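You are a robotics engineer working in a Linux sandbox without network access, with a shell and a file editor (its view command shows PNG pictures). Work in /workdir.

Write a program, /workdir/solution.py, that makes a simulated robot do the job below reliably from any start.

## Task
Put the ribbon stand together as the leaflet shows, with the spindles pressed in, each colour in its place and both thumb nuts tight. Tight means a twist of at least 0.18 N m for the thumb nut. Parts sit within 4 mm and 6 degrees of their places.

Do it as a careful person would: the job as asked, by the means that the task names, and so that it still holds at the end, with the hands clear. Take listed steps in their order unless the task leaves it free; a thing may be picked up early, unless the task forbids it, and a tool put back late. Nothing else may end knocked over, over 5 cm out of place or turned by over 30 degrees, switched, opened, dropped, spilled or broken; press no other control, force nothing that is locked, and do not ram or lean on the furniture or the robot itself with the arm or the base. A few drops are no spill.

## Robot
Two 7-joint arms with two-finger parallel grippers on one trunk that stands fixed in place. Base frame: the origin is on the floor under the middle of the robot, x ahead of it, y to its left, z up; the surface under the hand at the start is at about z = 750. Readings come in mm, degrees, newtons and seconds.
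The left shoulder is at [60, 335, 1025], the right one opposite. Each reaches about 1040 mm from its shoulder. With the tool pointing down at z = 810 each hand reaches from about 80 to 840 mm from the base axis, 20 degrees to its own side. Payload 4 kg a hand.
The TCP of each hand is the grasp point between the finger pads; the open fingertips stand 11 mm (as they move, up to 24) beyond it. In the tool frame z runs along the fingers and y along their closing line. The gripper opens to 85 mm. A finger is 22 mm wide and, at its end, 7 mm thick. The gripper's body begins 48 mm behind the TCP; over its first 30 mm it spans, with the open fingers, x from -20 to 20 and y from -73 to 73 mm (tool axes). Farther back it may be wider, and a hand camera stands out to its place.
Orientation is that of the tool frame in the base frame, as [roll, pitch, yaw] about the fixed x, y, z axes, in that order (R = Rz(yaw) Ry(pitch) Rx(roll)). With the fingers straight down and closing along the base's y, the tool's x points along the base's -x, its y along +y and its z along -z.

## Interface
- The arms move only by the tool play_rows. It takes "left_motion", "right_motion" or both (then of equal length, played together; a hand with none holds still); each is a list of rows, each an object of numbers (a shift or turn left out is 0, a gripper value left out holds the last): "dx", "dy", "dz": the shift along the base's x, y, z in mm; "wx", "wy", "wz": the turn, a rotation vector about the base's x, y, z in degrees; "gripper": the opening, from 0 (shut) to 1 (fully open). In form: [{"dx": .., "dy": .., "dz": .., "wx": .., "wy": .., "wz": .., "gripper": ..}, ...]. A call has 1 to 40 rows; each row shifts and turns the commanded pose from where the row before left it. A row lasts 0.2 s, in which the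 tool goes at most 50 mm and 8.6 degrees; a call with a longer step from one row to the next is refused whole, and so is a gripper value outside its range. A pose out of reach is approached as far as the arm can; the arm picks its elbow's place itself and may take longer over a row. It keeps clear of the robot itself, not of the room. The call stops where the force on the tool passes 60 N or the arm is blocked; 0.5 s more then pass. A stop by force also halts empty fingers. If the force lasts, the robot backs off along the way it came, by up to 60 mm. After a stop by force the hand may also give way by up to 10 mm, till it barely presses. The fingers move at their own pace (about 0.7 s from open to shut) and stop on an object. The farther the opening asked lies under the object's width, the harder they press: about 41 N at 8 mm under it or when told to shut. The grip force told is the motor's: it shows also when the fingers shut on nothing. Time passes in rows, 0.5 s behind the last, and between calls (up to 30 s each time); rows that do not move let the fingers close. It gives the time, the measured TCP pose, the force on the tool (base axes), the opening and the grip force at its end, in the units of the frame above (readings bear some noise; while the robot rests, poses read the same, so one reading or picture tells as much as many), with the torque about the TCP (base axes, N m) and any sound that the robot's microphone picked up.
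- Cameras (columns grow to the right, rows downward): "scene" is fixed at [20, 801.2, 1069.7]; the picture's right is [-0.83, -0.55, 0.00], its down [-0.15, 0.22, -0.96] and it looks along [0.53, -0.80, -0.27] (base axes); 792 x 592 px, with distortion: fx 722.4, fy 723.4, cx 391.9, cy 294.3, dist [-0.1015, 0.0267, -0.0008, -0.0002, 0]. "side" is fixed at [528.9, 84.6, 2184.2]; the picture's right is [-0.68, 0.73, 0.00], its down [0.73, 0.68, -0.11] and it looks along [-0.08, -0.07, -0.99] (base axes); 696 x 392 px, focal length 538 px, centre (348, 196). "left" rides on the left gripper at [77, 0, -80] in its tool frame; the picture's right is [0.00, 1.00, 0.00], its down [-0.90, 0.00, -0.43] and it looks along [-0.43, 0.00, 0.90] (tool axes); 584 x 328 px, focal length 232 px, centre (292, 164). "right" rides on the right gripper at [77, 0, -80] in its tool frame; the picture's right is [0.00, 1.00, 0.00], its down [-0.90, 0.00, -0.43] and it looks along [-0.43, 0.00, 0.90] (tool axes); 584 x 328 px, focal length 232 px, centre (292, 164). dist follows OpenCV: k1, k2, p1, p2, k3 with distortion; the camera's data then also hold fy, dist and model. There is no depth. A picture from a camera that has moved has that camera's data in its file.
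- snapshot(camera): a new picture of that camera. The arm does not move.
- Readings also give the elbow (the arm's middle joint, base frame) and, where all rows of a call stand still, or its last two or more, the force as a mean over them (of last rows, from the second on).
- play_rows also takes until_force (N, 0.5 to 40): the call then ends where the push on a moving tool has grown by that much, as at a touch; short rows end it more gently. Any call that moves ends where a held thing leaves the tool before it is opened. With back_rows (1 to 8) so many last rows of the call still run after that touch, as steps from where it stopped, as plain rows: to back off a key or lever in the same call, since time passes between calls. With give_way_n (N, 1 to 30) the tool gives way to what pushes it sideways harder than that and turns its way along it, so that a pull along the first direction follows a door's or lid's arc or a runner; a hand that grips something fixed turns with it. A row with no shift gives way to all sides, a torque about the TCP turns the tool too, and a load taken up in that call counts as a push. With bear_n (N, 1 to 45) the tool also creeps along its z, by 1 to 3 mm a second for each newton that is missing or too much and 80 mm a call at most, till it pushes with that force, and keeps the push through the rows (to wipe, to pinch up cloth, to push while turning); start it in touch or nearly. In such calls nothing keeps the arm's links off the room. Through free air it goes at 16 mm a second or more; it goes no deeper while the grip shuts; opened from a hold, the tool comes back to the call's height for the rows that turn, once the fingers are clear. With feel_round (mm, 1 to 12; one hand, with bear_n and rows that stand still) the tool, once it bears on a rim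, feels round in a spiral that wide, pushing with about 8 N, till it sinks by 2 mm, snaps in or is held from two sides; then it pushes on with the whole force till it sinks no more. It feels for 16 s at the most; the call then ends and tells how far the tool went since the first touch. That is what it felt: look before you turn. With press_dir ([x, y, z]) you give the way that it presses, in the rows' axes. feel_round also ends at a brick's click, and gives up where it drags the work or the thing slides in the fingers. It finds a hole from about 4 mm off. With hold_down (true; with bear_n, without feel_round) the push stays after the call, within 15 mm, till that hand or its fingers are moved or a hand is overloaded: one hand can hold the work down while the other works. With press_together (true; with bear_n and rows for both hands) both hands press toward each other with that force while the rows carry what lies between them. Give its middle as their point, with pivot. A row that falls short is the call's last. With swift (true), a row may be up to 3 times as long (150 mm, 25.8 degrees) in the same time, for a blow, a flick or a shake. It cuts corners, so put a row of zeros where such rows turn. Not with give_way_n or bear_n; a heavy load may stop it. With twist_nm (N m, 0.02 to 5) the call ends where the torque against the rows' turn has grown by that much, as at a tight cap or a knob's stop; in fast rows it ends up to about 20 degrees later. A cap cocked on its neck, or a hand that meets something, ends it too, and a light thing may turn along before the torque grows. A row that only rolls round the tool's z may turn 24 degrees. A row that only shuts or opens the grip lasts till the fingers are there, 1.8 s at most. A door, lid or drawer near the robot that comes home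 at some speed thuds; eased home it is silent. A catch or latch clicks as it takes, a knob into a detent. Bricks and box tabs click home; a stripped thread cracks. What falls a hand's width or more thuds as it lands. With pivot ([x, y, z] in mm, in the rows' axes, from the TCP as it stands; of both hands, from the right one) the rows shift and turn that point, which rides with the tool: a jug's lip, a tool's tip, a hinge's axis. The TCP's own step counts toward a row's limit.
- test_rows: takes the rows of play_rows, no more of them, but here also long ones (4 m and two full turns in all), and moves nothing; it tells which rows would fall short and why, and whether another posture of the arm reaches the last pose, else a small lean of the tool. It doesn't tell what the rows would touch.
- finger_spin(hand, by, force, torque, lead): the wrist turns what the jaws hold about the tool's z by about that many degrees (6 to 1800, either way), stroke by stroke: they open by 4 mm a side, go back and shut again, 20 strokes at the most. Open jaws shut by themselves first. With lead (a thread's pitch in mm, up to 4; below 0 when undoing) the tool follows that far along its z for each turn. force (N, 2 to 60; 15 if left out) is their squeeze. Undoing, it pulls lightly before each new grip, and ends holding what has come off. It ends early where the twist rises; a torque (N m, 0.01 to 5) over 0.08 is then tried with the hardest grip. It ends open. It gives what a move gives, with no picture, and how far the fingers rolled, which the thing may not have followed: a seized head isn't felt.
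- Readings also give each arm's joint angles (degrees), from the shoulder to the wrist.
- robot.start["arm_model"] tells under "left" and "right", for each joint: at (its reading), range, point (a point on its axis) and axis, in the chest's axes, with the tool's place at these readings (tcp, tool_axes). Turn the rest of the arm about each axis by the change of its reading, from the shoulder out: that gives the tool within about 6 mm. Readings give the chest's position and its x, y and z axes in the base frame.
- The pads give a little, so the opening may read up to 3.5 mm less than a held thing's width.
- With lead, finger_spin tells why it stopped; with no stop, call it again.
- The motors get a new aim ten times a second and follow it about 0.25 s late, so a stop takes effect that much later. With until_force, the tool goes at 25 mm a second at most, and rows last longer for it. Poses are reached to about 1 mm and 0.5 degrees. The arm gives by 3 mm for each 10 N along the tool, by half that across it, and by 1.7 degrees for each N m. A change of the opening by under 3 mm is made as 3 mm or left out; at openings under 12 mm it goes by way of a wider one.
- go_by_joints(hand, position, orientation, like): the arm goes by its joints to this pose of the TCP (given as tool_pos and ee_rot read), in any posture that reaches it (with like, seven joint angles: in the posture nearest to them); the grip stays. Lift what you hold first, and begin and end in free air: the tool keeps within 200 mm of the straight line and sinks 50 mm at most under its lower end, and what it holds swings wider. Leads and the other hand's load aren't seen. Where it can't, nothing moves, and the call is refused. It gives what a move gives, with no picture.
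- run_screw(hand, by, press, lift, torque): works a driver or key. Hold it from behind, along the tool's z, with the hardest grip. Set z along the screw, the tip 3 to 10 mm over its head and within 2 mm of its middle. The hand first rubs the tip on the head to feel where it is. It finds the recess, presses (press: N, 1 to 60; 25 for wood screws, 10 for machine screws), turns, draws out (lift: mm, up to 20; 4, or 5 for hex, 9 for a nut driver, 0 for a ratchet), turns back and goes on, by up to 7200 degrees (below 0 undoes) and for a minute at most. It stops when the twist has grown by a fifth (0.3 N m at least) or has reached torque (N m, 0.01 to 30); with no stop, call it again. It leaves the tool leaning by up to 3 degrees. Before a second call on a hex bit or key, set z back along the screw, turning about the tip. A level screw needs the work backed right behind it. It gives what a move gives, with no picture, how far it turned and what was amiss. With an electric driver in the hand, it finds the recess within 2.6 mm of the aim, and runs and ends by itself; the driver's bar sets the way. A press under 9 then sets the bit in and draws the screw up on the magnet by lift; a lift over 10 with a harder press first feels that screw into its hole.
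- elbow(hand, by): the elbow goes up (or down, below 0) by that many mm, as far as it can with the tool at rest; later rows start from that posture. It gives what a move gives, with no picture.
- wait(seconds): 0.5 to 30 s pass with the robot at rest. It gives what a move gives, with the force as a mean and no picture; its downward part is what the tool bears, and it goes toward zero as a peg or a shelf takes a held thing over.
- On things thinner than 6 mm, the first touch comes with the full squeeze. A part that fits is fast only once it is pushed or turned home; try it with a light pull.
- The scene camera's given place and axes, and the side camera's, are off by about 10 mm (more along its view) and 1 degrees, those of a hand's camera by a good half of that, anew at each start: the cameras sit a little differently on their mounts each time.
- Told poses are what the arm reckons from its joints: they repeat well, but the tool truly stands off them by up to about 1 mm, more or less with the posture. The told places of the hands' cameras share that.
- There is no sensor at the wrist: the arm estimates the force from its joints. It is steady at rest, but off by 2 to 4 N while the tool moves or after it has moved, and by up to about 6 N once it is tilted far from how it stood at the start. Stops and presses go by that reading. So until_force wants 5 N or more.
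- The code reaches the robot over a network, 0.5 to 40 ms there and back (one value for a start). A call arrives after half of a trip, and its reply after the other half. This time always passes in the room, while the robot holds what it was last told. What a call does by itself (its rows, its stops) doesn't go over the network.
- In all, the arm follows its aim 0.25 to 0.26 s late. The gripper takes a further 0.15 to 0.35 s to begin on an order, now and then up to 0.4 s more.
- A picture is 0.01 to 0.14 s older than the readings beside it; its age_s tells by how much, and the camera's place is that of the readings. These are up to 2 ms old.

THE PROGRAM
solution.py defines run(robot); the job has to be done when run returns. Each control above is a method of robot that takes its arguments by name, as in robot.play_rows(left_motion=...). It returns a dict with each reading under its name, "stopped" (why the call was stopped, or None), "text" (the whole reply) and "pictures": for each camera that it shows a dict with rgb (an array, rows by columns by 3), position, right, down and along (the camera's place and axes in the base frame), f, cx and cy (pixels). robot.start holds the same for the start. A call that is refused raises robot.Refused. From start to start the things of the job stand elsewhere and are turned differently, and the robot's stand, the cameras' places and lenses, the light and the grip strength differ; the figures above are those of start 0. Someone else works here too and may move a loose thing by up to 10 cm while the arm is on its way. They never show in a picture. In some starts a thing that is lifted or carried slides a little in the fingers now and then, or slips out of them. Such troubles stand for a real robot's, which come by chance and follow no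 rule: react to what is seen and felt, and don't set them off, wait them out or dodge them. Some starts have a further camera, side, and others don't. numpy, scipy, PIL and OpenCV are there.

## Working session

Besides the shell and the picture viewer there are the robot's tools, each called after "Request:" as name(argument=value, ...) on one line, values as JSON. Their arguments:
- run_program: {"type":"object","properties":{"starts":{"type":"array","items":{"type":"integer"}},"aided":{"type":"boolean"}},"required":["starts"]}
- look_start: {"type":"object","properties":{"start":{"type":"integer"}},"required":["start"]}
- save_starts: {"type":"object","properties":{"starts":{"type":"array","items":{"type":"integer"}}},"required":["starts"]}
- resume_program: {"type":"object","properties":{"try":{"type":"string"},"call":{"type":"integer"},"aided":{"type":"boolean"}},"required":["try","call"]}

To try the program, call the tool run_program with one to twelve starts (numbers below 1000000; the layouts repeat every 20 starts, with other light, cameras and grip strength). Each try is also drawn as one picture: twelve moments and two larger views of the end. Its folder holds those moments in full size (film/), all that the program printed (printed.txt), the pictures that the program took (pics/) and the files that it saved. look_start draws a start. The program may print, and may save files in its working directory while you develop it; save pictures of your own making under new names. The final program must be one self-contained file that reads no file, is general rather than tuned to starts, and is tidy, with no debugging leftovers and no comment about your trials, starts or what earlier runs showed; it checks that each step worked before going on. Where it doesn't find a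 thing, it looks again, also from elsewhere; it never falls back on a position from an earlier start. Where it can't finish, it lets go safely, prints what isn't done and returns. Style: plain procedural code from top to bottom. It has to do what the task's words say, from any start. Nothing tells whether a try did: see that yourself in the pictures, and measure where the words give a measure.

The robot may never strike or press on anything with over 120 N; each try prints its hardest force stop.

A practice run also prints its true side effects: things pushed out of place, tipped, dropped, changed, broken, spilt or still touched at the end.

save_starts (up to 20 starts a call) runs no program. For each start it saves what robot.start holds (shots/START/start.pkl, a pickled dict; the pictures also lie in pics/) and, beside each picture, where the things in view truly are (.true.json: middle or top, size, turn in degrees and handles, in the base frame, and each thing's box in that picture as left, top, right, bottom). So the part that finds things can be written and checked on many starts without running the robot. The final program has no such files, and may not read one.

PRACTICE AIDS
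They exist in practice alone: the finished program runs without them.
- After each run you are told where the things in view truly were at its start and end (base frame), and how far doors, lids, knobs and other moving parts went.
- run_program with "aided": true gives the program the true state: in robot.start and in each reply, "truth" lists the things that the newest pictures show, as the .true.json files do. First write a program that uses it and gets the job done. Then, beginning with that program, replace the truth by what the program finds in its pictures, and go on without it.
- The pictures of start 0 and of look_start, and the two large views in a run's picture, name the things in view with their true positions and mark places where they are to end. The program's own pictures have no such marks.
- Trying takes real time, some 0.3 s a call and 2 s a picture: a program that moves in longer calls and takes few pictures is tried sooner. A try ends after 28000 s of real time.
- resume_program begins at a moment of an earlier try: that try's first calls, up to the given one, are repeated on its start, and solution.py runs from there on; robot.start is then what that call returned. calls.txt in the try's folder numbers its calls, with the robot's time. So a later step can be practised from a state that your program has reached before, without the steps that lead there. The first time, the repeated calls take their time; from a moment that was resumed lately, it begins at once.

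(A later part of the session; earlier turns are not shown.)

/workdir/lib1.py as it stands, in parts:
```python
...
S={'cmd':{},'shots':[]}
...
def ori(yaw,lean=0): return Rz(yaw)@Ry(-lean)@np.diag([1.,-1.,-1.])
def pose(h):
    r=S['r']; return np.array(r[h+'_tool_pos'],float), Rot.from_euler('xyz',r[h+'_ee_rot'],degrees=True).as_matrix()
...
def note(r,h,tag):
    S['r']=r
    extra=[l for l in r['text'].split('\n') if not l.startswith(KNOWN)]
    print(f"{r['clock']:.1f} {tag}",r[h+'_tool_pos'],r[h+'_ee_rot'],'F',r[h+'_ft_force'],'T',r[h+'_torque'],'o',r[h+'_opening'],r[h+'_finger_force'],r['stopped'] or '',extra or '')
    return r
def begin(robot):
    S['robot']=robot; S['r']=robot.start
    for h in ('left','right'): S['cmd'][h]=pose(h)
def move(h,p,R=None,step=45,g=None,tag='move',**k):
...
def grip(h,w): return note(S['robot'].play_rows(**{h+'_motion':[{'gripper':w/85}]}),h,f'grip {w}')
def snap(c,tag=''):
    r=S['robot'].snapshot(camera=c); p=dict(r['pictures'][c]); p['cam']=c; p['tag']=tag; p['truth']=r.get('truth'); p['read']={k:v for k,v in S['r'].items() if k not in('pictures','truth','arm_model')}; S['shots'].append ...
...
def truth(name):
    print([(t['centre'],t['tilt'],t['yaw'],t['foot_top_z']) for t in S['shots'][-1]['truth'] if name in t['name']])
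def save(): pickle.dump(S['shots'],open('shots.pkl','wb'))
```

```bash
cd /workdir; cut -c1-230 runs/009_start0/printed.txt | grep -v "grip 33\|stroke -150\|stroke -95 5" | head -120
```

```text
207.4 stroke -45 -150 [532.6, 132.2, 911.5] [-179.8, 0.3, -150.0] F [2.9, 0.5, 3.2] T [0.15, -0.1, 0.03] o 25.2 41.0  
213.9 grip 0 [532.6, 132.1, 910.5] [-179.9, 0.1, 110.2] F [1.2, 0.0, -1.8] T [0.08, -0.21, 0.19] o 25.9 40.9  
217.9 stroke 110 -150 [532.4, 132.0, 909.8] [-179.8, 0.2, -149.9] F [0.8, -1.1, 0.6] T [-0.09, 0.25, 0.15] o 25.6 40.5  
224.8 grip 0 [532.4, 132.1, 909.4] [180.0, 0.2, 110.3] F [2.3, -0.4, -0.7] T [0.15, -0.12, 0.14] o 25.9 40.6  
228.8 stroke 110 -150 [532.4, 132.0, 908.7] [-179.8, 0.3, -150.0] F [0.5, 0.4, 2.3] T [-0.04, 0.14, 0.1] o 25.9 40.6  
235.7 grip 0 [532.4, 132.3, 908.2] [179.8, 0.1, 110.1] F [0.5, 1.1, -1.2] T [-0.26, 0.06, 0.12] o 25.2 40.8  
240.4 stroke 110 -150 [532.2, 132.0, 907.5] [-179.8, 0.4, -149.7] F [-1.6, -1.6, 1.9] T [0.23, -0.21, -0.12] o 25.2 40.5  
246.8 grip 0 [532.4, 132.1, 906.5] [-179.8, 0.3, 110.2] F [0.6, -1.3, 0.3] T [0.26, 0.03, 0.1] o 25.6 40.7  
250.9 stroke 110 -150 [532.1, 132.1, 905.6] [-179.9, 0.2, -150.2] F [0.6, -0.4, -0.9] T [-0.11, 0.14, 0.28] o 25.6 40.9  
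257.7 grip 0 [532.0, 132.0, 905.7] [179.7, 0.2, 110.0] F [0.7, 0.2, -1.4] T [0.0, -0.14, -0.09] o 25.9 40.3  
260.9 stroke 110 -150 [532.2, 132.2, 905.1] [-179.9, 0.2, -23.9] F [0.1, 0.3, -1.1] T [-0.18, 0.18, 0.15] o 25.6 41.5 stopped in row 7 (left hand): the torque grew by the amount asked; the commanded pose is now the measured one ['
262.0 wait [532.2, 132.2, 905.1] [-179.9, 0.2, -23.9] F [-0.1, 0.2, -0.8] T [-0.15, 0.17, 0.12] o 25.6 40.7  
264.1 wait [532.2, 132.2, 905.1] [-179.9, 0.2, -23.9] F [0.7, 0.6, -1.2] T [-0.19, 0.24, 0.17] o 33.7 0.0  
265.3 move [533.0, 132.0, 907.3] [532.9, 131.9, 907.1] [-179.8, 0.2, -44.9] F [1.4, -0.1, -2.1] T [-0.02, 0.19, 0.0] o 33.7 0.2  
267.0 move [533.0, 132.0, 907.3] [533.3, 131.4, 907.8] [-179.9, 0.0, 0.2] F [-0.2, 0.2, -0.7] T [0.06, -0.18, 0.04] o 33.7 0.1  
268.3 grip 0 [533.4, 132.2, 906.8] [-179.8, 0.0, 0.2] F [1.4, 2.3, -0.9] T [0.04, 0.04, -0.05] o 25.6 41.0  
269.1 creep [533.4, 132.1, 906.8] [-179.8, 0.0, -1.1] F [1.2, 1.0, -0.4] T [-0.04, -0.02, -0.01] o 25.6 40.8  
269.8 creep [533.4, 132.1, 906.8] [-179.8, 0.0, -2.6] F [0.3, -0.4, -0.5] T [0.18, -0.14, 0.0] o 25.6 40.3  
270.5 creep [533.4, 132.1, 906.8] [-179.8, 0.0, -4.3] F [0.2, -1.6, -1.3] T [0.34, -0.07, -0.02] o 25.6 41.0  
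271.2 creep [533.4, 132.0, 906.8] [-179.8, 0.0, -5.8] F [0.4, -1.4, -1.7] T [0.33, -0.08, 0.0] o 25.6 40.7  
272.0 creep [533.4, 132.0, 906.8] [-179.7, 0.0, -7.2] F [0.4, -0.7, -1.5] T [0.07, -0.02, 0.02] o 25.6 40.7  
272.7 creep [533.4, 132.0, 906.8] [-179.7, 0.0, -8.7] F [0.7, -0.2, -0.6] T [-0.02, 0.15, 0.09] o 25.6 40.5  
273.4 creep [533.4, 131.9, 906.8] [-179.7, 0.0, -10.3] F [1.5, -1.0, -1.4] T [0.15, 0.17, 0.22] o 25.6 40.4  
274.1 creep [533.3, 131.9, 906.8] [-179.7, -0.1, -11.5] F [0.5, -0.5, -1.3] T [0.01, -0.09, 0.19] o 25.6 40.5  
274.9 creep [533.3, 131.9, 906.8] [-179.7, -0.1, -13.0] F [-0.6, -1.0, -2.0] T [0.11, -0.35, 0.12] o 25.6 40.5  
275.6 creep [533.3, 131.9, 906.8] [-179.6, -0.1, -14.5] F [0.1, -0.6, -0.5] T [-0.12, -0.08, 0.05] o 25.6 41.0  
276.3 creep [533.3, 131.8, 906.8] [-179.6, -0.1, -16.3] F [1.2, -0.8, -1.0] T [-0.09, 0.05, 0.04] o 25.6 41.0  
277.1 creep [533.3, 131.8, 906.8] [-179.6, -0.1, -17.8] F [1.3, -1.0, -0.7] T [-0.03, 0.14, 0.06] o 25.6 40.7  
277.8 creep [533.3, 131.8, 906.8] [-179.6, -0.1, -19.1] F [0.2, -0.3, -1.6] T [-0.07, -0.2, 0.08] o 25.6 41.1  
278.5 creep [533.3, 131.7, 906.8] [-179.6, -0.1, -20.9] F [0.6, 0.5, -0.7] T [-0.08, -0.09, 0.12] o 25.6 40.8  
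279.6 grip 36 [533.3, 131.7, 906.8] [-179.6, -0.1, -20.9] F [0.9, 0.4, -1.0] T [-0.08, -0.03, 0.1] o 36.4 0.1  
280.6 move [533.3, 131.7, 976.8] [533.2, 131.6, 977.5] [-180.0, -0.2, -20.9] F [-0.5, -0.5, -1.9] T [0.03, -0.25, 0.02] o 36.4 0.1  
[([515.0, 0.0, 818.0], 0, -90.0, [750.0, 887.0])]
283.3 move [495.0, 260.0, 970.0] [494.5, 260.1, 970.5] [179.8, -30.0, -100.0] F [0.7, 0.2, -1.9] T [-0.08, 0.0, -0.03] o 42.5 0.0  
284.4 move [496.3, 252.4, 838.5] [495.8, 252.0, 839.6] [179.6, -30.1, -99.9] F [1.0, -1.1, -0.3] T [0.07, 0.17, -0.02] o 42.5 0.0  
285.2 move [496.3, 212.4, 818.5] [496.2, 213.0, 818.8] [179.5, -29.9, -99.7] F [-0.2, 0.8, -1.6] T [-0.23, -0.05, 0.05] o 42.5 0.1  
287.3 move [496.3, 212.4, 778.5] [495.5, 212.8, 779.5] [179.6, -30.0, -99.8] F [-1.1, 0.8, 0.5] T [-0.19, -0.35, 0.35] o 42.5 0.1  
289.1 grip 0 [496.2, 212.7, 780.1] [179.7, -30.0, -99.9] F [1.6, -1.0, 2.8] T [-0.08, -0.14, 0.1] o 25.6 41.1  
290.1 move [496.3, 252.4, 838.5] [495.9, 253.2, 839.6] [179.6, -30.0, -99.7] F [-0.6, -0.7, -1.7] T [-0.3, -0.17, 0.08] o 25.6 41.2  
291.2 move [496.3, 252.4, 958.5] [495.5, 253.4, 959.3] [179.6, -30.0, -99.8] F [0.7, -1.2, -2.5] T [-0.09, -0.12, 0.04] o 25.6 41.1  
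294.5 move [525.6, -130.7, 951.5] [524.4, -130.3, 951.5] [180.0, -29.9, -10.1] F [-0.9, 2.0, -1.0] T [-0.42, -0.07, 0.07] o 25.6 41.1  
295.2 move [525.6, -130.7, 915.5] [525.0, -129.8, 916.6] [179.8, -30.0, -10.1] F [0.3, 0.3, -0.3] T [-0.3, 0.12, 0.1] o 25.6 40.6  
297.7 down [525.6, -130.7, 901.5] [524.7, -130.6, 909.4] [179.8, -30.1, -10.1] F [-0.4, -0.4, 1.3] T [-0.17, 0.04, 0.23] o 25.2 40.6 stopped in row 9 (left hand): the force on the tool changed by as much as was asked; the commande
[ 533.         -132.          895.90961894]
300.2 stroke -10 -95 [533.4, -124.0, 909.2] [179.7, -29.9, -95.2] F [0.9, -2.0, -3.1] T [-0.57, -0.03, 0.06] o 25.2 41.6  
305.7 grip 0 [524.7, -132.6, 908.8] [179.7, -30.1, 5.2] F [0.6, -1.7, 0.0] T [-0.03, -0.1, -0.08] o 25.9 41.1  
308.6 stroke 5 -95 [533.0, -124.5, 908.8] [179.8, -29.9, -95.1] F [1.7, -3.2, -1.3] T [-0.23, -0.2, 0.06] o 25.9 40.9  
314.0 grip 0 [524.8, -132.4, 909.1] [179.4, -30.0, 4.9] F [0.6, -2.2, -0.7] T [-0.16, -0.07, 0.19] o 25.6 40.8  
316.9 stroke 5 -95 [532.7, -124.7, 909.0] [179.6, -29.9, -94.9] F [1.2, -4.0, -1.4] T [-0.09, -0.05, 0.14] o 25.6 40.6  
322.3 grip 0 [524.4, -132.6, 909.3] [179.6, -30.1, 4.9] F [-1.0, -2.7, 0.8] T [0.01, -0.1, -0.05] o 25.2 40.9  
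325.2 stroke 5 -95 [532.9, -124.5, 909.0] [179.7, -30.0, -94.8] F [1.8, -2.3, -0.1] T [-0.54, -0.06, 0.18] o 25.2 40.4  
330.7 grip 0 [523.9, -132.7, 909.2] [179.3, -30.0, 5.1] F [0.3, -2.5, -1.2] T [-0.2, 0.13, 0.16] o 25.9 39.8  
333.6 stroke 5 -95 [533.0, -124.5, 909.0] [179.6, -29.9, -95.0] F [1.1, -3.7, -1.1] T [-0.13, -0.11, -0.04] o 25.9 41.2  
339.0 grip 0 [524.5, -132.6, 908.5] [179.5, -29.8, 4.9] F [1.0, -1.1, -0.1] T [-0.29, 0.08, -0.09] o 25.6 40.5  
342.3 stroke 5 -95 [532.7, -124.5, 908.3] [179.6, -30.2, -94.9] F [1.3, -3.6, -1.3] T [-0.39, -0.19, -0.1] o 25.6 40.6  
348.2 grip 0 [524.6, -132.6, 908.3] [179.9, -30.1, 4.8] F [-0.1, -2.2, -1.7] T [-0.08, -0.11, 0.02] o 25.2 40.8  
351.6 stroke 5 -95 [532.6, -124.9, 908.0] [179.6, -30.2, -94.9] F [1.0, -3.3, 0.4] T [-0.21, -0.11, 0.22] o 25.2 40.9  
357.2 grip 0 [524.4, -132.5, 907.6] [179.6, -30.1, 5.0] F [-1.0, -2.1, -0.6] T [-0.24, -0.22, 0.12] o 25.9 41.3  
360.2 stroke 5 -95 [532.4, -125.0, 907.3] [179.6, -30.0, -94.9] F [1.3, -2.5, -0.5] T [-0.5, -0.09, 0.07] o 25.9 41.4  
365.5 grip 0 [524.9, -132.6, 908.5] [179.4, -30.1, 5.0] F [-0.7, -3.7, -2.1] T [0.23, -0.3, 0.21] o 25.6 40.8  
368.6 stroke 5 -95 [532.5, -125.3, 908.4] [179.5, -30.2, -95.0] F [-0.1, -5.9, -1.5] T [-0.02, -0.08, -0.05] o 25.6 40.7  
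375.4 grip 0 [525.2, -132.5, 907.9] [179.4, -30.1, 5.1] F [0.3, -2.9, 0.5] T [-0.01, 0.05, 0.09] o 25.2 40.6  
378.4 stroke 5 -95 [532.2, -125.8, 907.5] [179.5, -30.2, -94.7] F [-0.5, -3.1, -0.1] T [-0.34, -0.12, 0.01] o 25.2 40.7  
384.3 grip 0 [523.9, -132.5, 909.1] [179.7, -29.8, 4.9] F [-2.6, -0.2, -1.7] T [-0.12, -0.29, 0.08] o 25.9 40.7  
387.3 stroke 5 -95 [532.2, -124.6, 909.0] [179.7, -29.8, -94.9] F [-1.5, -2.3, -1.3] T [0.05, -0.09, -0.01] o 25.9 40.6  
393.2 grip 0 [524.5, -132.6, 908.1] [179.6, -29.9, 4.8] F [-0.3, -4.3, -0.1] T [0.15, -0.13, 0.15] o 25.9 41.3  
396.1 stroke 5 -95 [532.0, -124.9, 907.8] [179.7, -30.1, -95.2] F [-0.4, -5.6, -0.5] T [0.06, -0.03, 0.11] o 25.6 40.5  
401.8 grip 0 [525.3, -132.4, 908.9] [179.4, -30.3, 5.2] F [1.3, -2.2, -1.4] T [-0.03, -0.22, 0.11] o 25.2 40.9  
404.7 stroke 5 -95 [531.6, -126.0, 908.7] [179.7, -30.2, -94.8] F [-0.6, -5.1, -1.2] T [-0.33, -0.33, -0.02] o 25.2 40.6  
410.1 grip 0 [524.3, -132.5, 908.7] [179.3, -30.1, 5.0] F [-1.2, -2.8, -1.3] T [-0.03, -0.37, 0.08] o 25.9 40.9  
413.1 stroke 5 -95 [531.8, -125.3, 908.3] [179.5, -30.0, -94.9] F [-0.5, -5.9, -0.7] T [-0.08, -0.14, -0.1] o 25.6 41.2  
419.4 grip 0 [524.6, -132.4, 908.1] [179.5, -29.9, 4.9] F [-0.4, -1.6, 0.9] T [-0.01, 0.0, 0.13] o 25.9 40.8  
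422.3 stroke 5 -95 [531.5, -125.6, 907.7] [179.9, -30.1, -95.2] F [-1.1, -4.5, -0.2] T [0.06, -0.24, 0.02] o 25.9 40.7  
428.0 grip 0 [524.5, -132.3, 908.0] [179.7, -29.7, 4.9] F [-1.9, -0.5, 0.7] T [0.04, -0.19, 0.02] o 25.2 40.3  
430.9 stroke 5 -95 [531.4, -125.5, 908.0] [179.9, -29.8, -95.1] F [-0.5, -4.5, -0.9] T [0.04, 0.05, 0.03] o 25.2 40.3  
436.1 grip 0 [525.0, -132.4, 908.2] [179.5, -29.8, 5.2] F [-1.3, -0.3, 1.2] T [-0.26, -0.05, 0.13] o 25.9 40.8  
439.0 stroke 5 -95 [531.3, -125.9, 907.6] [-179.9, -30.0, -95.3] F [-1.4, -3.7, -0.6] T [-0.13, -0.2, 0.22] o 25.6 40.8  
444.5 grip 0 [524.0, -132.4, 908.3] [179.5, -30.1, 5.3] F [0.2, -0.4, 0.6] T [0.05, 0.06, 0.07] o 25.9 40.9  
447.4 stroke 5 -95 [531.5, -125.3, 907.7] [179.8, -29.9, -95.4] F [-3.4, -2.4, -3.6] T [-0.32, -0.15, 0.1] o 25.9 40.6  
452.6 grip 0 [524.8, -132.3, 907.6] [179.4, -30.2, 4.9] F [-0.5, -0.9, -0.1] T [-0.03, -0.05, 0.21] o 25.2 40.5  
455.6 stroke 5 -95 [531.3, -126.0, 907.3] [179.9, -30.1, -95.0] F [-0.8, -4.7, -1.5] T [-0.09, -0.2, 0.02] o 25.2 40.9  
461.4 grip 0 [524.5, -132.3, 908.9] [179.5, -30.2, 5.1] F [0.2, -1.0, 1.3] T [-0.29, 0.18, 0.14] o 25.9 41.1  
464.4 stroke 5 -95 [531.3, -125.7, 908.3] [180.0, -30.2, -95.5] F [-0.4, -3.4, -1.6] T [-0.23, -0.23, 0.11] o 25.6 41.0  
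469.6 grip 0 [524.9, -132.3, 907.9] [179.5, -30.0, 5.1] F [1.7, -1.5, -0.7] T [0.0, -0.14, 0.11] o 25.9 40.6  
472.5 stroke 5 -95 [531.1, -126.3, 908.0] [179.8, -30.0, -95.0] F [-1.1, -4.3, -1.6] T [-0.1, -0.02, 0.09] o 25.9 40.1  
477.7 grip 0 [524.1, -132.4, 908.2] [179.8, -30.0, 4.9] F [-0.2, -0.3, -1.4] T [-0.02, -0.12, 0.09] o 25.2 41.2  
480.6 stroke 5 -95 [531.2, -125.5, 907.8] [179.8, -29.9, -94.7] F [-3.0, -2.7, -1.5] T [-0.31, -0.14, 0.36] o 25.2 41.3  
485.8 grip 0 [525.0, -132.1, 908.4] [179.4, -29.9, 5.5] F [-0.3, 0.1, 0.0] T [-0.11, -0.3, -0.16] o 25.6 40.0  
487.1 stroke 5 -95 [525.7, -130.5, 908.4] [179.3, -30.1, -15.4] F [-1.0, -0.3, -0.6] T [0.21, -0.13, 0.33] o 25.2 40.7 stopped in row 4 (left hand): the torque grew by the amount asked; the commanded pose is now the measured one [
488.1 wait [525.7, -130.5, 908.4] [179.2, -30.0, -15.2] F [-0.1, -0.5, -1.1] T [0.11, -0.01, 0.38] o 25.2 41.0  
490.2 wait [525.7, -130.5, 908.5] [179.2, -30.0, -15.2] F [0.1, -0.6, -1.1] T [0.07, -0.05, 0.36] o 33.1 0.0  
[([513.0, 0.0, 818.0], 0, -90.0, [750.0, 887.0])]
491.4 move [525.7, -130.5, 968.5] [525.8, -130.6, 969.7] [179.2, -30.0, -15.2] F [-0.4, -0.9, -1.3] T [0.06, -0.2, 0.17] o 33.1 0.0  
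```

View /workdir/runs/009_start0/film.png

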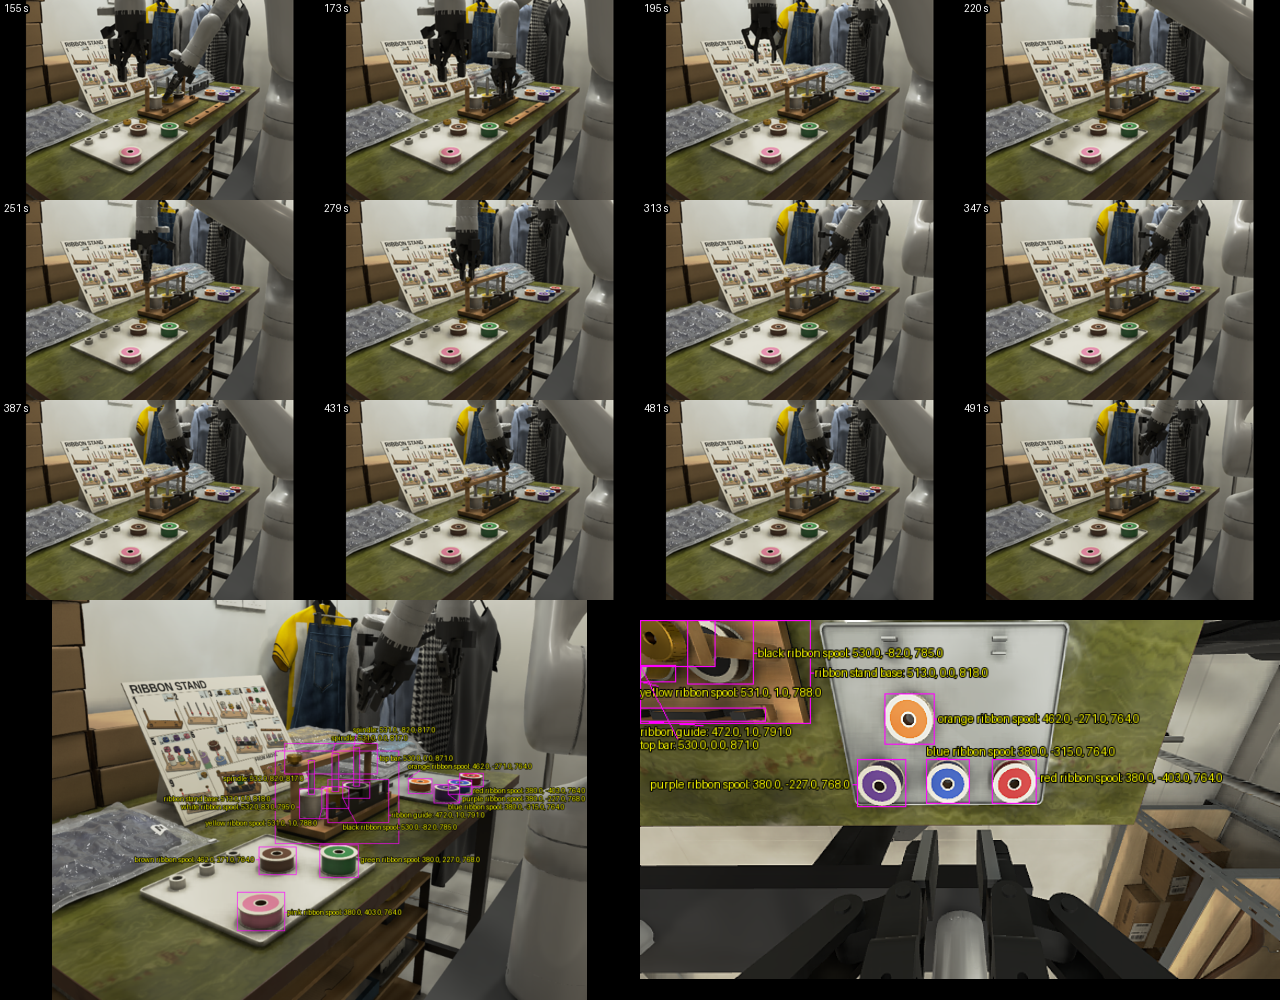

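```bash
cd /workdir; cat lib1.py > solution.py; cat >> solution.py <<'EOF'
def run(robot):
  try:
    begin(robot); h='left'
    c=np.array([533,132,pose(h)[0][2]-.5]); y=-45
    S['cmd'][h]=(np.array([533,132,pose(h)[0][2]]),ori(-45))
    def stroke(y0,y1,dz,step=22,**k):
        n=math.ceil(abs(y1-y0)/step)
        r=note(robot.play_rows(left_motion=[{'wz':(y1-y0)/n,'dz':dz/n}]*n,**k),h,f'stroke {y0} {y1}')
        return r
    tot=0
    for k in range(7):
        stroke(y,-150,(-150-y)/360); tot+=y+150; snap(h,f'turn {tot}')
        grip(h,33); stroke(-150,110,0); y=110; grip(h,0)
    print('total',tot)
    hit=False
    for k in range(4):
        for j in range(26):
            r=stroke(y,y-10,-10/360,step=10); y-=10; tot+=10
            if r['left_torque'][2]>.45 or 'crack' in r['text']: hit=True; break
        if hit: break
        grip(h,33); stroke(-150,110,0); y=110; grip(h,0)
    print('total',tot)
    note(robot.wait(seconds=.5),h,'wait')
    grip(h,33); note(robot.wait(seconds=.5),h,'wait'); snap(h,'tight')
    stroke(y,60,0); y=60; grip(h,0); note(robot.wait(seconds=.5),h,'wait')
    for k in range(30):
        r=stroke(y,y-(1 if k<12 else 5),0); y-=1 if k<12 else 5
        if 'crack' in r['text']: break
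    note(robot.wait(seconds=.5),h,'wait')
    grip(h,33); note(robot.wait(seconds=.5),h,'wait'); snap(h,'tight')
    S['cmd'][h]=pose(h)
    move(h,pose(h)[0]+[0,0,70]); snap(h,'after'); truth('base')
  finally: save()
EOF
```

```text
(no output)
```

Request:
resume_program(try="008_start0", call=174, aided=true)

```text
start 0: the program ran to its end; ended at 373 s after 143 calls; force stops 0; side effects: none; picture: runs/010_start0/film.png
truly, at the start (base frame, mm): ribbon stand base middle [515.0, 0.0, 818.0], turned -90.0 degrees; white ribbon spool middle [462.0, 359.0, 775.0], turned -90.0 degrees; red ribbon spool middle [380.0, -403.0, 764.0], turned -90.0 degrees; pink ribbon spool middle [380.0, 403.0, 764.0], turned -90.0 degrees; yellow ribbon spool middle [484.0, -402.0, 768.0], turned 109.0 degrees; green ribbon spool middle [380.0, 227.0, 768.0], turned -90.0 degrees; purple ribbon spool middle [380.0, -227.0, 768.0], turned -90.0 degrees; black ribbon spool middle [380.0, 315.0, 764.0], turned -90.0 degrees; orange ribbon spool middle [462.0, -271.0, 764.0], turned -90.0 degrees; blue ribbon spool middle [380.0, -315.0, 764.0], turned -90.0 degrees; brown ribbon spool middle [462.0, 271.0, 764.0], turned -90.0 degrees; ribbon guide middle [538.0, -315.0, 774.0], turned -90.0 degrees; top bar middle [362.0, -10.0, 756.0], turned -92.0 degrees; spindle middle [530.0, 405.0, 813.0], turned -90.0 degrees; spindle middle [530.0, 350.0, 813.0], turned -90.0 degrees; spindle middle [530.0, 295.0, 813.0], turned -90.0 degrees
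truly, at the end (base frame, mm): ribbon stand base middle [515.0, 0.0, 818.0], turned -90.0 degrees; white ribbon spool middle [533.0, 83.0, 795.0], turned -160.0 degrees; red ribbon spool middle [380.0, -403.0, 764.0], turned -90.0 degrees; pink ribbon spool middle [380.0, 403.0, 764.0], turned -90.0 degrees; yellow ribbon spool middle [533.0, 1.0, 788.0], turned 129.0 degrees; green ribbon spool middle [380.0, 227.0, 768.0], turned -90.0 degrees; purple ribbon spool middle [380.0, -227.0, 768.0], turned -90.0 degrees; black ribbon spool middle [532.0, -82.0, 785.0], turned -160.0 degrees; orange ribbon spool middle [462.0, -271.0, 764.0], turned -90.0 degrees; blue ribbon spool middle [380.0, -315.0, 764.0], turned -90.0 degrees; brown ribbon spool middle [462.0, 271.0, 764.0], turned -90.0 degrees; ribbon guide middle [473.0, 0.0, 791.0], turned -90.0 degrees; top bar middle [532.0, 0.0, 871.0], turned -90.0 degrees; spindle middle [533.0, 82.0, 817.0], turned -89.0 degrees; spindle middle [533.0, 0.0, 817.0], turned -90.0 degrees; spindle middle [533.0, -82.0, 817.0], turned -90.0 degrees
e 43 38 [531.9, 131.7, 903.8] [-179.8, 0.1, 38.9] F [1.2, 0.0, -0.8] T [-0.03, 0.06, 0.42] o 25.6 40.4  
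356.0 stroke 38 33 [531.8, 131.9, 903.9] [-179.8, 0.1, 33.9] F [1.3, -1.4, -0.8] T [0.21, 0.25, 0.29] o 25.9 40.9  
356.7 stroke 33 28 [532.0, 132.0, 903.9] [-179.8, 0.1, 28.7] F [-1.0, -0.4, -0.5] T [-0.13, -0.21, 0.23] o 25.9 40.3  
357.4 stroke 28 23 [531.8, 132.0, 903.9] [-179.8, 0.2, 23.2] F [0.2, 0.2, 0.5] T [-0.06, 0.0, 0.18] o 25.6 40.7  
358.2 stroke 23 18 [532.1, 132.2, 903.9] [-179.8, 0.1, 18.5] F [0.3, -0.5, -1.7] T [-0.11, 0.07, 0.08] o 25.2 40.4  
358.9 stroke 18 13 [532.0, 132.2, 903.9] [-179.8, 0.2, 13.7] F [0.7, -1.1, 1.1] T [0.06, 0.15, 0.31] o 25.2 41.0  
359.6 stroke 13 8 [532.0, 132.2, 903.8] [-179.9, 0.2, 9.1] F [-0.3, -1.5, -1.7] T [0.05, -0.07, 0.58] o 25.6 40.8  
360.4 stroke 8 3 [532.1, 132.2, 903.8] [-179.8, 0.1, 3.8] F [1.4, -0.5, -0.9] T [-0.12, 0.08, 0.45] o 25.9 40.4  
361.1 stroke 3 -2 [531.9, 132.3, 903.7] [-179.7, 0.2, -1.3] F [0.4, -2.2, -1.0] T [0.27, -0.2, 0.38] o 25.9 40.5  
361.8 stroke -2 -7 [531.9, 132.3, 903.4] [-179.9, 0.0, -6.6] F [0.1, -0.2, -0.8] T [0.06, -0.05, 0.28] o 25.6 40.5  
362.5 stroke -7 -12 [531.9, 132.1, 903.0] [-179.8, -0.1, -11.9] F [-0.2, -0.7, -0.3] T [0.06, -0.14, 0.16] o 25.2 40.3  
364.0 stroke -12 -17 [532.0, 132.1, 902.8] [180.0, 0.3, -16.2] F [-0.1, -0.5, -2.6] T [0.19, -0.27, 0.27] o 25.2 40.8  
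364.7 stroke -17 -22 [532.1, 132.2, 902.6] [179.9, -0.1, -21.1] F [0.8, -1.4, -2.6] T [0.03, -0.09, 0.49] o 25.6 40.6  
365.5 stroke -22 -27 [532.1, 132.1, 902.1] [180.0, 0.0, -26.2] F [-0.4, -1.0, -4.9] T [0.07, -0.11, 0.42] o 25.6 41.2  
366.2 stroke -27 -32 [531.9, 132.2, 902.1] [180.0, 0.1, -31.1] F [0.7, -1.7, -6.4] T [0.33, 0.21, 0.24] o 25.9 41.1  
366.9 stroke -32 -37 [532.1, 132.2, 902.0] [-179.9, 0.2, -36.6] F [-0.1, -0.8, -5.9] T [0.12, -0.03, 0.06] o 25.6 40.9  
367.6 stroke -37 -42 [532.0, 132.4, 902.1] [-179.9, 0.2, -41.6] F [0.8, 0.2, -7.5] T [0.01, 0.14, 0.04] o 25.6 40.9  
368.7 wait [532.1, 132.4, 902.1] [-179.9, 0.3, -41.7] F [0.9, 0.4, -7.1] T [0.18, 0.1, -0.1] o 25.6 40.7  
371.0 grip 33 [531.9, 132.5, 901.1] [-179.9, 0.2, -41.7] F [0.1, -0.5, -0.7] T [-0.01, -0.06, 0.06] o 33.1 0.1  
372.0 wait [531.9, 132.5, 901.2] [-179.9, 0.2, -41.7] F [0.3, -0.4, -0.7] T [-0.04, -0.03, 0.05] o 33.1 0.1  
372.9 move [531.9, 132.5, 971.2] [532.3, 131.8, 973.8] [-179.8, 0.1, -41.7] F [-1.3, -0.1, -0.3] T [-0.11, -0.23, -0.03] o 33.1 0.0  
[([515.0, 0.0, 818.0], 0, -90.0, [750.0, 887.0])]
```

```bash
cd /workdir; cut -c1-230 runs/010_start0/printed.txt | awk '{print}' | sed 's/\[-\?1[78][0-9.]*, -\?0\.[0-9], /[/' | head -160
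```

```text
207.4 stroke -45 -150 [532.7, 132.2, 911.5] [-149.9] F [3.0, 0.4, 0.5] T [0.16, -0.11, 0.04] o 25.2 41.0  
208.6 grip 33 [532.1, 131.4, 911.2] [-149.8] F [1.2, 0.1, -0.7] T [0.1, 0.13, 0.13] o 33.1 0.0  
212.8 stroke -150 110 [532.6, 131.9, 911.3] [110.3] F [0.1, -1.1, 0.1] T [0.18, -0.14, 0.09] o 33.1 0.0  
213.9 grip 0 [532.4, 132.3, 911.1] [110.3] F [1.4, 0.1, -1.1] T [-0.08, -0.11, 0.17] o 25.9 40.5  
217.9 stroke 110 -150 [532.4, 131.9, 910.4] [-150.1] F [1.2, -1.4, 1.0] T [-0.14, 0.24, 0.12] o 25.6 41.0  
219.1 grip 33 [532.5, 132.4, 909.9] [-150.0] F [1.1, -0.1, -0.3] T [-0.19, 0.15, 0.08] o 32.8 0.1  
223.2 stroke -150 110 [532.1, 132.0, 909.5] [110.3] F [0.7, -0.3, -1.1] T [0.03, 0.13, 0.11] o 32.8 0.1  
224.6 grip 0 [532.6, 132.2, 909.6] [110.3] F [2.0, 0.4, -1.0] T [-0.04, -0.05, 0.06] o 25.9 40.4  
228.6 stroke 110 -150 [532.4, 131.9, 909.0] [-149.8] F [0.3, -1.9, -0.4] T [0.05, -0.03, 0.19] o 25.9 41.1  
230.2 grip 33 [532.2, 131.8, 908.8] [-149.8] F [0.2, -1.1, -0.4] T [0.03, 0.04, 0.22] o 32.8 0.1  
234.4 stroke -150 110 [532.4, 131.6, 908.6] [110.1] F [-0.3, 0.3, -1.2] T [0.02, -0.06, 0.23] o 32.8 0.1  
235.5 grip 0 [532.4, 131.8, 908.5] [110.1] F [-0.2, 0.0, -0.7] T [0.03, 0.05, 0.22] o 25.2 40.8  
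239.6 stroke 110 -150 [532.4, 132.1, 908.0] [-149.9] F [0.2, 0.0, 0.8] T [0.12, 0.06, -0.02] o 25.2 40.8  
240.7 grip 33 [532.5, 132.1, 907.9] [-149.8] F [1.5, -0.2, -0.2] T [0.06, 0.08, 0.0] o 33.1 0.0  
244.8 stroke -150 110 [532.4, 131.9, 907.3] [110.4] F [0.5, -0.6, -1.4] T [0.09, 0.0, -0.02] o 33.1 0.0  
246.2 grip 0 [532.7, 131.8, 907.3] [110.4] F [0.4, 1.2, -1.1] T [-0.12, -0.2, 0.1] o 25.6 41.2  
250.2 stroke 110 -150 [532.4, 132.1, 906.6] [-150.0] F [0.1, -0.1, -1.5] T [-0.08, 0.06, -0.13] o 25.6 40.1  
251.7 grip 33 [532.4, 132.1, 906.6] [-150.0] F [1.0, 0.5, -1.5] T [-0.13, 0.13, -0.11] o 32.8 0.0  
255.8 stroke -150 110 [532.1, 131.3, 906.9] [110.2] F [0.8, 0.5, -0.9] T [-0.22, 0.27, -0.13] o 32.8 0.1  
257.1 grip 0 [532.7, 131.6, 905.8] [110.1] F [2.1, 0.5, 0.1] T [-0.11, 0.13, -0.13] o 25.9 41.3  
261.3 stroke 110 -150 [532.9, 132.3, 904.4] [-150.0] F [0.6, -0.7, -1.0] T [0.16, -0.13, -0.01] o 25.6 41.2  
262.4 grip 33 [533.0, 132.2, 904.6] [-149.9] F [1.8, -0.4, -1.2] T [0.19, 0.05, 0.04] o 33.7 0.1  
266.7 stroke -150 110 [532.5, 131.8, 904.7] [110.1] F [0.2, -0.3, -2.1] T [0.03, 0.03, 0.04] o 33.7 0.0  
267.8 grip 0 [532.5, 132.1, 904.5] [110.2] F [-0.5, -0.4, -1.0] T [0.06, -0.07, 0.08] o 25.2 41.0  
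271.9 stroke 110 -150 [532.3, 132.1, 903.9] [-150.2] F [0.5, -0.5, -1.1] T [-0.15, 0.16, 0.05] o 25.2 40.7  
273.1 grip 33 [532.4, 132.1, 904.1] [-150.1] F [1.5, -0.1, -1.0] T [-0.22, 0.22, 0.09] o 32.8 0.1  
277.4 stroke -150 110 [532.3, 131.4, 903.5] [110.0] F [-0.6, -0.7, 0.1] T [-0.01, -0.13, 0.04] o 32.8 0.1  
278.7 grip 0 [532.3, 132.2, 903.7] [110.2] F [0.5, 1.3, -1.8] T [-0.33, -0.13, 0.13] o 25.6 40.9  
total 1665
279.4 stroke 110 100 [532.3, 132.2, 903.7] [100.3] F [-0.8, 1.1, -0.5] T [-0.22, -0.42, 0.16] o 25.6 40.9  
280.1 stroke 100 90 [532.3, 132.2, 903.6] [90.0] F [0.3, 1.0, -0.8] T [-0.19, -0.06, 0.16] o 25.6 41.0  
280.9 stroke 90 80 [532.3, 132.2, 903.6] [80.0] F [-0.2, 1.2, -1.0] T [-0.22, -0.06, -0.01] o 25.6 40.8  
281.6 stroke 80 70 [532.3, 132.2, 903.6] [70.0] F [0.2, 0.3, -1.0] T [-0.04, -0.17, -0.07] o 25.6 41.1  
282.3 stroke 70 60 [532.3, 132.2, 903.6] [60.2] F [0.3, -0.9, -0.4] T [0.11, -0.04, 0.02] o 25.6 40.7  
283.0 stroke 60 50 [532.3, 132.2, 903.5] [50.3] F [1.1, 0.4, -0.8] T [0.1, 0.1, 0.02] o 25.6 41.0  
283.8 stroke 50 40 [532.3, 132.2, 903.5] [40.2] F [2.1, 0.1, -1.0] T [-0.16, 0.3, -0.02] o 25.6 40.8  
284.5 stroke 40 30 [532.3, 132.2, 903.5] [29.9] F [0.8, -1.5, -0.5] T [0.19, 0.19, 0.06] o 25.6 40.7  
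285.2 stroke 30 20 [532.3, 132.2, 903.4] [20.0] F [0.1, -0.8, -1.2] T [0.12, 0.04, 0.03] o 25.6 41.1  
285.9 stroke 20 10 [532.3, 132.1, 903.4] [10.0] F [-0.4, 0.3, -0.6] T [-0.14, -0.06, -0.1] o 25.6 40.8  
286.7 stroke 10 0 [532.3, 132.1, 903.4] [-0.1] F [0.8, -0.7, -0.3] T [-0.01, 0.02, 0.07] o 25.6 41.0  
287.4 stroke 0 -10 [532.3, 132.1, 903.4] [-9.9] F [0.6, -0.4, -0.2] T [-0.09, 0.01, 0.1] o 25.6 40.7  
288.1 stroke -10 -20 [532.3, 132.1, 903.3] [-19.8] F [0.6, -0.1, -0.9] T [-0.22, 0.2, 0.24] o 25.6 40.6  
288.8 stroke -20 -30 [532.3, 132.1, 903.3] [-30.1] F [1.3, -0.1, 1.6] T [-0.12, -0.08, 0.18] o 25.6 40.8  
289.6 stroke -30 -40 [532.3, 132.1, 903.3] [-39.9] F [0.3, -0.3, 0.3] T [0.02, -0.13, 0.14] o 25.6 40.8  
290.3 stroke -40 -50 [532.3, 132.1, 903.2] [-49.8] F [0.3, 0.8, 0.2] T [-0.41, -0.04, 0.06] o 25.6 40.1  
291.0 stroke -50 -60 [532.3, 132.1, 903.2] [-59.7] F [0.9, -0.4, -0.5] T [-0.09, 0.13, 0.08] o 25.6 40.6  
291.8 stroke -60 -70 [532.3, 132.1, 903.2] [-70.0] F [1.3, 0.4, 0.4] T [0.01, 0.0, 0.13] o 25.6 40.7  
292.5 stroke -70 -80 [532.3, 132.1, 903.2] [-80.0] F [0.6, -0.6, -0.3] T [-0.05, 0.05, 0.05] o 25.6 40.5  
293.2 stroke -80 -90 [532.4, 132.1, 903.2] [-89.8] F [0.3, 0.1, -0.2] T [-0.12, 0.08, 0.12] o 25.6 41.0  
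293.9 stroke -90 -100 [532.4, 132.1, 903.2] [-99.7] F [0.1, 0.0, -1.4] T [-0.02, 0.07, 0.18] o 25.6 40.6  
294.7 stroke -100 -110 [532.4, 132.1, 903.2] [-109.8] F [-1.0, 0.5, -0.5] T [-0.31, -0.22, 0.13] o 25.6 40.7  
295.4 stroke -110 -120 [532.4, 132.1, 903.1] [-119.7] F [0.8, 0.1, -0.3] T [-0.3, 0.03, 0.12] o 25.6 41.0  
296.1 stroke -120 -130 [532.4, 132.1, 903.1] [-129.7] F [0.1, 0.0, -0.1] T [-0.14, 0.06, 0.28] o 25.6 41.0  
296.8 stroke -130 -140 [532.4, 132.1, 903.1] [-140.0] F [-1.2, -0.7, -1.3] T [-0.12, -0.16, 0.17] o 25.6 40.6  
297.6 stroke -140 -150 [532.4, 132.1, 903.1] [-150.0] F [0.7, -1.6, -1.4] T [0.2, 0.19, 0.21] o 25.6 40.2  
298.7 grip 33 [532.3, 132.0, 904.3] [-150.0] F [0.5, -0.3, -1.2] T [0.07, 0.06, 0.07] o 33.1 0.1  
303.3 stroke -150 110 [531.8, 131.7, 903.7] [110.1] F [0.3, -0.6, -0.7] T [-0.02, -0.02, -0.04] o 33.1 0.1  
304.4 grip 0 [532.3, 132.1, 903.6] [110.2] F [-1.5, -0.6, -0.6] T [-0.01, -0.33, -0.04] o 25.9 40.5  
305.1 stroke 110 100 [532.3, 132.1, 903.6] [100.0] F [1.3, -1.0, 0.4] T [0.17, 0.11, -0.08] o 25.9 40.8  
305.8 stroke 100 90 [532.2, 132.1, 903.6] [90.0] F [-0.1, 0.2, -2.0] T [-0.1, 0.01, -0.03] o 25.9 40.7  
306.6 stroke 90 80 [532.2, 132.1, 903.5] [80.3] F [0.0, 0.5, -0.5] T [-0.3, -0.1, 0.1] o 25.9 41.4  
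307.3 stroke 80 70 [532.2, 132.1, 903.5] [70.2] F [0.5, -0.9, -1.1] T [0.19, 0.08, 0.16] o 25.9 40.8  
308.0 stroke 70 60 [532.1, 132.1, 903.5] [60.3] F [0.8, -0.1, -0.6] T [-0.06, 0.17, 0.04] o 25.9 40.1  
308.8 stroke 60 50 [532.1, 132.1, 903.5] [50.3] F [-1.3, 1.1, -0.8] T [-0.3, -0.26, 0.11] o 25.9 40.8  
309.5 stroke 50 40 [532.1, 132.1, 903.4] [40.3] F [-0.1, -1.5, -0.8] T [0.08, -0.11, 0.04] o 25.9 40.9  
310.2 stroke 40 30 [532.1, 132.1, 903.4] [30.0] F [-0.7, -0.3, -1.8] T [-0.14, -0.01, -0.03] o 25.9 41.1  
311.0 stroke 30 20 [532.1, 132.2, 903.3] [20.1] F [-0.2, 0.9, 0.6] T [-0.14, -0.12, 0.0] o 25.9 40.7  
311.8 stroke 20 10 [532.1, 132.2, 903.3] [10.2] F [0.3, -1.3, -0.8] T [0.12, 0.05, 0.01] o 25.9 41.5  
312.5 stroke 10 0 [532.1, 132.2, 903.3] [0.1] F [-0.7, 0.5, 0.4] T [0.02, -0.14, 0.12] o 25.9 40.9  
313.2 stroke 0 -10 [532.1, 132.2, 903.2] [-9.7] F [0.4, 0.4, -0.6] T [-0.16, -0.01, -0.06] o 25.9 40.7  
313.9 stroke -10 -20 [532.1, 132.3, 903.2] [-19.9] F [0.5, -0.9, -0.1] T [0.08, -0.07, -0.01] o 25.9 40.8  
314.6 stroke -20 -30 [532.1, 132.3, 903.2] [-29.9] F [0.1, -0.3, -0.4] T [0.01, 0.11, 0.12] o 25.9 40.8  
315.4 stroke -30 -40 [532.1, 132.3, 903.2] [-39.9] F [1.2, -0.5, -0.4] T [0.01, 0.06, 0.07] o 25.9 39.8  
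316.3 stroke -40 -50 [532.2, 132.4, 903.1] [-49.8] F [0.8, -0.9, -0.2] T [-0.17, 0.09, 0.07] o 25.9 40.8  
317.0 stroke -50 -60 [532.3, 132.3, 902.9] [-59.6] F [0.8, -0.4, 0.0] T [0.01, -0.02, -0.01] o 25.9 40.3  
317.8 stroke -60 -70 [532.3, 132.3, 902.9] [-69.8] F [-1.4, -1.1, -0.4] T [0.06, -0.09, 0.08] o 25.9 40.9  
318.5 stroke -70 -80 [532.3, 132.3, 902.9] [-79.9] F [0.9, 0.7, 0.0] T [-0.24, -0.01, -0.07] o 25.9 41.1  
319.2 stroke -80 -90 [532.3, 132.3, 902.8] [-89.7] F [-0.3, 0.2, -1.1] T [-0.01, -0.18, 0.1] o 25.9 40.7  
319.9 stroke -90 -100 [532.4, 132.3, 902.8] [-100.0] F [0.8, -0.5, -0.5] T [-0.1, 0.0, 0.16] o 25.9 40.5  
320.7 stroke -100 -110 [532.4, 132.2, 902.8] [-110.0] F [0.5, -0.4, 0.4] T [0.09, -0.02, -0.04] o 25.9 40.9  
321.4 stroke -110 -120 [532.4, 132.2, 902.8] [-119.5] F [1.3, -0.3, 0.8] T [-0.04, 0.21, 0.04] o 25.9 41.0  
322.1 stroke -120 -130 [532.4, 132.2, 902.7] [-129.6] F [0.9, -0.3, -1.0] T [0.03, 0.0, 0.03] o 25.9 41.5  
323.6 stroke -130 -140 [532.5, 132.3, 902.5] [-139.6] F [0.5, 0.0, -1.3] T [0.08, 0.04, 0.08] o 25.6 40.2  
324.3 stroke -140 -150 [532.7, 132.2, 902.6] [-149.4] F [3.6, -0.4, -0.1] T [-0.11, 0.07, 0.12] o 25.2 40.7  
326.2 grip 33 [531.5, 131.6, 903.3] [-149.9] F [1.6, 2.1, 0.3] T [-0.58, 0.3, 0.12] o 32.8 0.0  
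330.8 stroke -150 110 [532.3, 132.1, 903.9] [110.3] F [0.2, 0.4, -1.5] T [-0.07, -0.01, -0.09] o 32.8 0.1  
331.9 grip 0 [532.3, 132.1, 903.8] [110.2] F [0.4, 0.6, -2.3] T [-0.1, 0.03, -0.06] o 25.6 40.8  
332.7 stroke 110 100 [532.3, 131.9, 903.7] [100.9] F [-0.3, 0.7, 3.1] T [-0.19, -0.02, 0.25] o 25.9 40.4  
333.4 stroke 100 90 [532.3, 132.0, 903.6] [90.4] F [0.3, -0.6, -1.8] T [0.11, -0.08, 0.06] o 25.6 40.5  
334.1 stroke 90 80 [532.3, 132.1, 903.5] [80.8] F [1.1, -0.4, -1.1] T [0.08, 0.08, 0.43] o 25.2 41.2  
334.9 stroke 80 70 [532.4, 132.4, 903.5] [71.2] F [-0.4, -0.4, -2.2] T [0.0, -0.46, 0.33] o 25.6 40.3  
335.6 stroke 70 60 [532.2, 132.2, 903.4] [60.6] F [0.0, -0.4, -0.4] T [0.15, -0.16, 0.24] o 25.9 40.5  
336.3 stroke 60 50 [532.3, 131.9, 902.9] [50.1] F [1.0, -0.9, 0.9] T [0.31, 0.17, 0.28] o 25.2 40.4  
337.8 stroke 50 40 [532.3, 131.9, 902.4] [40.6] F [0.4, -0.8, -2.0] T [0.01, -0.08, 0.53] o 25.6 40.4  
total 2255
338.8 wait [532.3, 131.9, 902.4] [40.5] F [-0.5, -1.0, -2.7] T [0.07, -0.09, 0.42] o 25.6 40.7  
341.1 grip 33 [532.2, 131.9, 901.2] [40.5] F [0.5, -0.4, 0.9] T [-0.03, 0.01, 0.1] o 33.1 0.1  
342.1 wait [532.2, 131.9, 901.2] [40.5] F [0.6, -0.5, 0.7] T [-0.01, 0.03, 0.11] o 33.1 0.0  
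343.0 stroke 40 60 [532.2, 132.2, 904.0] [60.2] F [-1.0, 0.3, -0.1] T [-0.21, -0.09, 0.02] o 33.1 0.1  
344.1 grip 0 [532.4, 132.2, 903.9] [60.2] F [0.1, -0.8, -0.5] T [-0.07, -0.16, 0.0] o 25.9 40.9  
345.1 wait [532.4, 132.2, 903.9] [60.2] F [1.4, -0.8, -0.5] T [-0.09, 0.06, -0.04] o 25.9 40.7  
345.8 stroke 60 59 [532.3, 132.1, 903.9] [59.6] F [2.3, 0.1, -1.4] T [-0.13, -0.09, 0.21] o 25.9 40.7  
346.6 stroke 59 58 [532.2, 131.9, 903.9] [58.5] F [0.6, -0.6, -2.1] T [-0.14, 0.07, 0.17] o 25.9 40.7  
347.3 stroke 58 57 [532.2, 131.9, 903.9] [57.8] F [0.7, -0.3, -2.1] T [-0.21, 0.17, 0.14] o 25.9 40.4  
348.0 stroke 57 56 [532.2, 131.8, 903.9] [56.6] F [-0.8, -0.8, -1.7] T [-0.11, -0.07, 0.18] o 25.9 41.0  
348.7 stroke 56 55 [532.2, 131.8, 903.9] [55.8] F [1.2, -0.2, -3.5] T [-0.18, 0.03, 0.2] o 25.9 41.0  
349.5 stroke 55 54 [532.2, 131.8, 903.8] [54.4] F [-1.0, -1.0, -1.7] T [-0.07, -0.37, 0.16] o 25.6 40.6  
350.2 stroke 54 53 [532.2, 131.8, 903.8] [53.5] F [-1.6, -0.5, -0.4] T [-0.01, -0.51, 0.21] o 25.6 40.9  
350.9 stroke 53 52 [532.2, 131.9, 903.8] [52.5] F [0.3, -0.6, -2.4] T [-0.1, -0.32, 0.17] o 25.6 41.4  
351.6 stroke 52 51 [532.3, 132.0, 903.8] [51.4] F [0.2, -0.1, -0.7] T [-0.27, -0.12, 0.19] o 25.6 40.3  
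352.4 stroke 51 50 [532.3, 132.0, 903.8] [50.3] F [0.2, 0.7, -1.2] T [-0.22, -0.02, 0.07] o 25.6 40.3  
353.1 stroke 50 49 [532.3, 132.0, 903.8] [49.4] F [-0.5, 0.7, -1.4] T [-0.2, -0.19, 0.17] o 25.6 40.9  
353.8 stroke 49 48 [532.4, 132.0, 903.8] [48.5] F [0.5, 0.2, -1.5] T [-0.11, 0.01, 0.23] o 25.2 41.1  
354.6 stroke 48 43 [532.5, 132.2, 903.8] [43.8] F [3.0, 0.8, -1.8] T [-0.09, 0.17, 0.32] o 25.2 40.9  
355.3 stroke 43 38 [531.9, 131.7, 903.8] [38.9] F [1.2, 0.0, -0.8] T [-0.03, 0.06, 0.42] o 25.6 40.4  
356.0 stroke 38 33 [531.8, 131.9, 903.9] [33.9] F [1.3, -1.4, -0.8] T [0.21, 0.25, 0.29] o 25.9 40.9  
356.7 stroke 33 28 [532.0, 132.0, 903.9] [28.7] F [-1.0, -0.4, -0.5] T [-0.13, -0.21, 0.23] o 25.9 40.3  
357.4 stroke 28 23 [531.8, 132.0, 903.9] [23.2] F [0.2, 0.2, 0.5] T [-0.06, 0.0, 0.18] o 25.6 40.7  
358.2 stroke 23 18 [532.1, 132.2, 903.9] [18.5] F [0.3, -0.5, -1.7] T [-0.11, 0.07, 0.08] o 25.2 40.4  
358.9 stroke 18 13 [532.0, 132.2, 903.9] [13.7] F [0.7, -1.1, 1.1] T [0.06, 0.15, 0.31] o 25.2 41.0  
359.6 stroke 13 8 [532.0, 132.2, 903.8] [9.1] F [-0.3, -1.5, -1.7] T [0.05, -0.07, 0.58] o 25.6 40.8  
360.4 stroke 8 3 [532.1, 132.2, 903.8] [3.8] F [1.4, -0.5, -0.9] T [-0.12, 0.08, 0.45] o 25.9 40.4  
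361.1 stroke 3 -2 [531.9, 132.3, 903.7] [-1.3] F [0.4, -2.2, -1.0] T [0.27, -0.2, 0.38] o 25.9 40.5  
361.8 stroke -2 -7 [531.9, 132.3, 903.4] [-6.6] F [0.1, -0.2, -0.8] T [0.06, -0.05, 0.28] o 25.6 40.5  
362.5 stroke -7 -12 [531.9, 132.1, 903.0] [-11.9] F [-0.2, -0.7, -0.3] T [0.06, -0.14, 0.16] o 25.2 40.3  
364.0 stroke -12 -17 [532.0, 132.1, 902.8] [-16.2] F [-0.1, -0.5, -2.6] T [0.19, -0.27, 0.27] o 25.2 40.8  
364.7 stroke -17 -22 [532.1, 132.2, 902.6] [-21.1] F [0.8, -1.4, -2.6] T [0.03, -0.09, 0.49] o 25.6 40.6  
365.5 stroke -22 -27 [532.1, 132.1, 902.1] [-26.2] F [-0.4, -1.0, -4.9] T [0.07, -0.11, 0.42] o 25.6 41.2  
366.2 stroke -27 -32 [531.9, 132.2, 902.1] [-31.1] F [0.7, -1.7, -6.4] T [0.33, 0.21, 0.24] o 25.9 41.1  
366.9 stroke -32 -37 [532.1, 132.2, 902.0] [-36.6] F [-0.1, -0.8, -5.9] T [0.12, -0.03, 0.06] o 25.6 40.9  
367.6 stroke -37 -42 [532.0, 132.4, 902.1] [-41.6] F [0.8, 0.2, -7.5] T [0.01, 0.14, 0.04] o 25.6 40.9  
368.7 wait [532.1, 132.4, 902.1] [-41.7] F [0.9, 0.4, -7.1] T [0.18, 0.1, -0.1] o 25.6 40.7  
371.0 grip 33 [531.9, 132.5, 901.1] [-41.7] F [0.1, -0.5, -0.7] T [-0.01, -0.06, 0.06] o 33.1 0.1  
372.0 wait [531.9, 132.5, 901.2] [-41.7] F [0.3, -0.4, -0.7] T [-0.04, -0.03, 0.05] o 33.1 0.1  
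372.9 move [531.9, 132.5, 971.2] [532.3, 131.8, 973.8] [-41.7] F [-1.3, -0.1, -0.3] T [-0.11, -0.23, -0.03] o 33.1 0.0  
[([515.0, 0.0, 818.0], 0, -90.0, [750.0, 887.0])]
```

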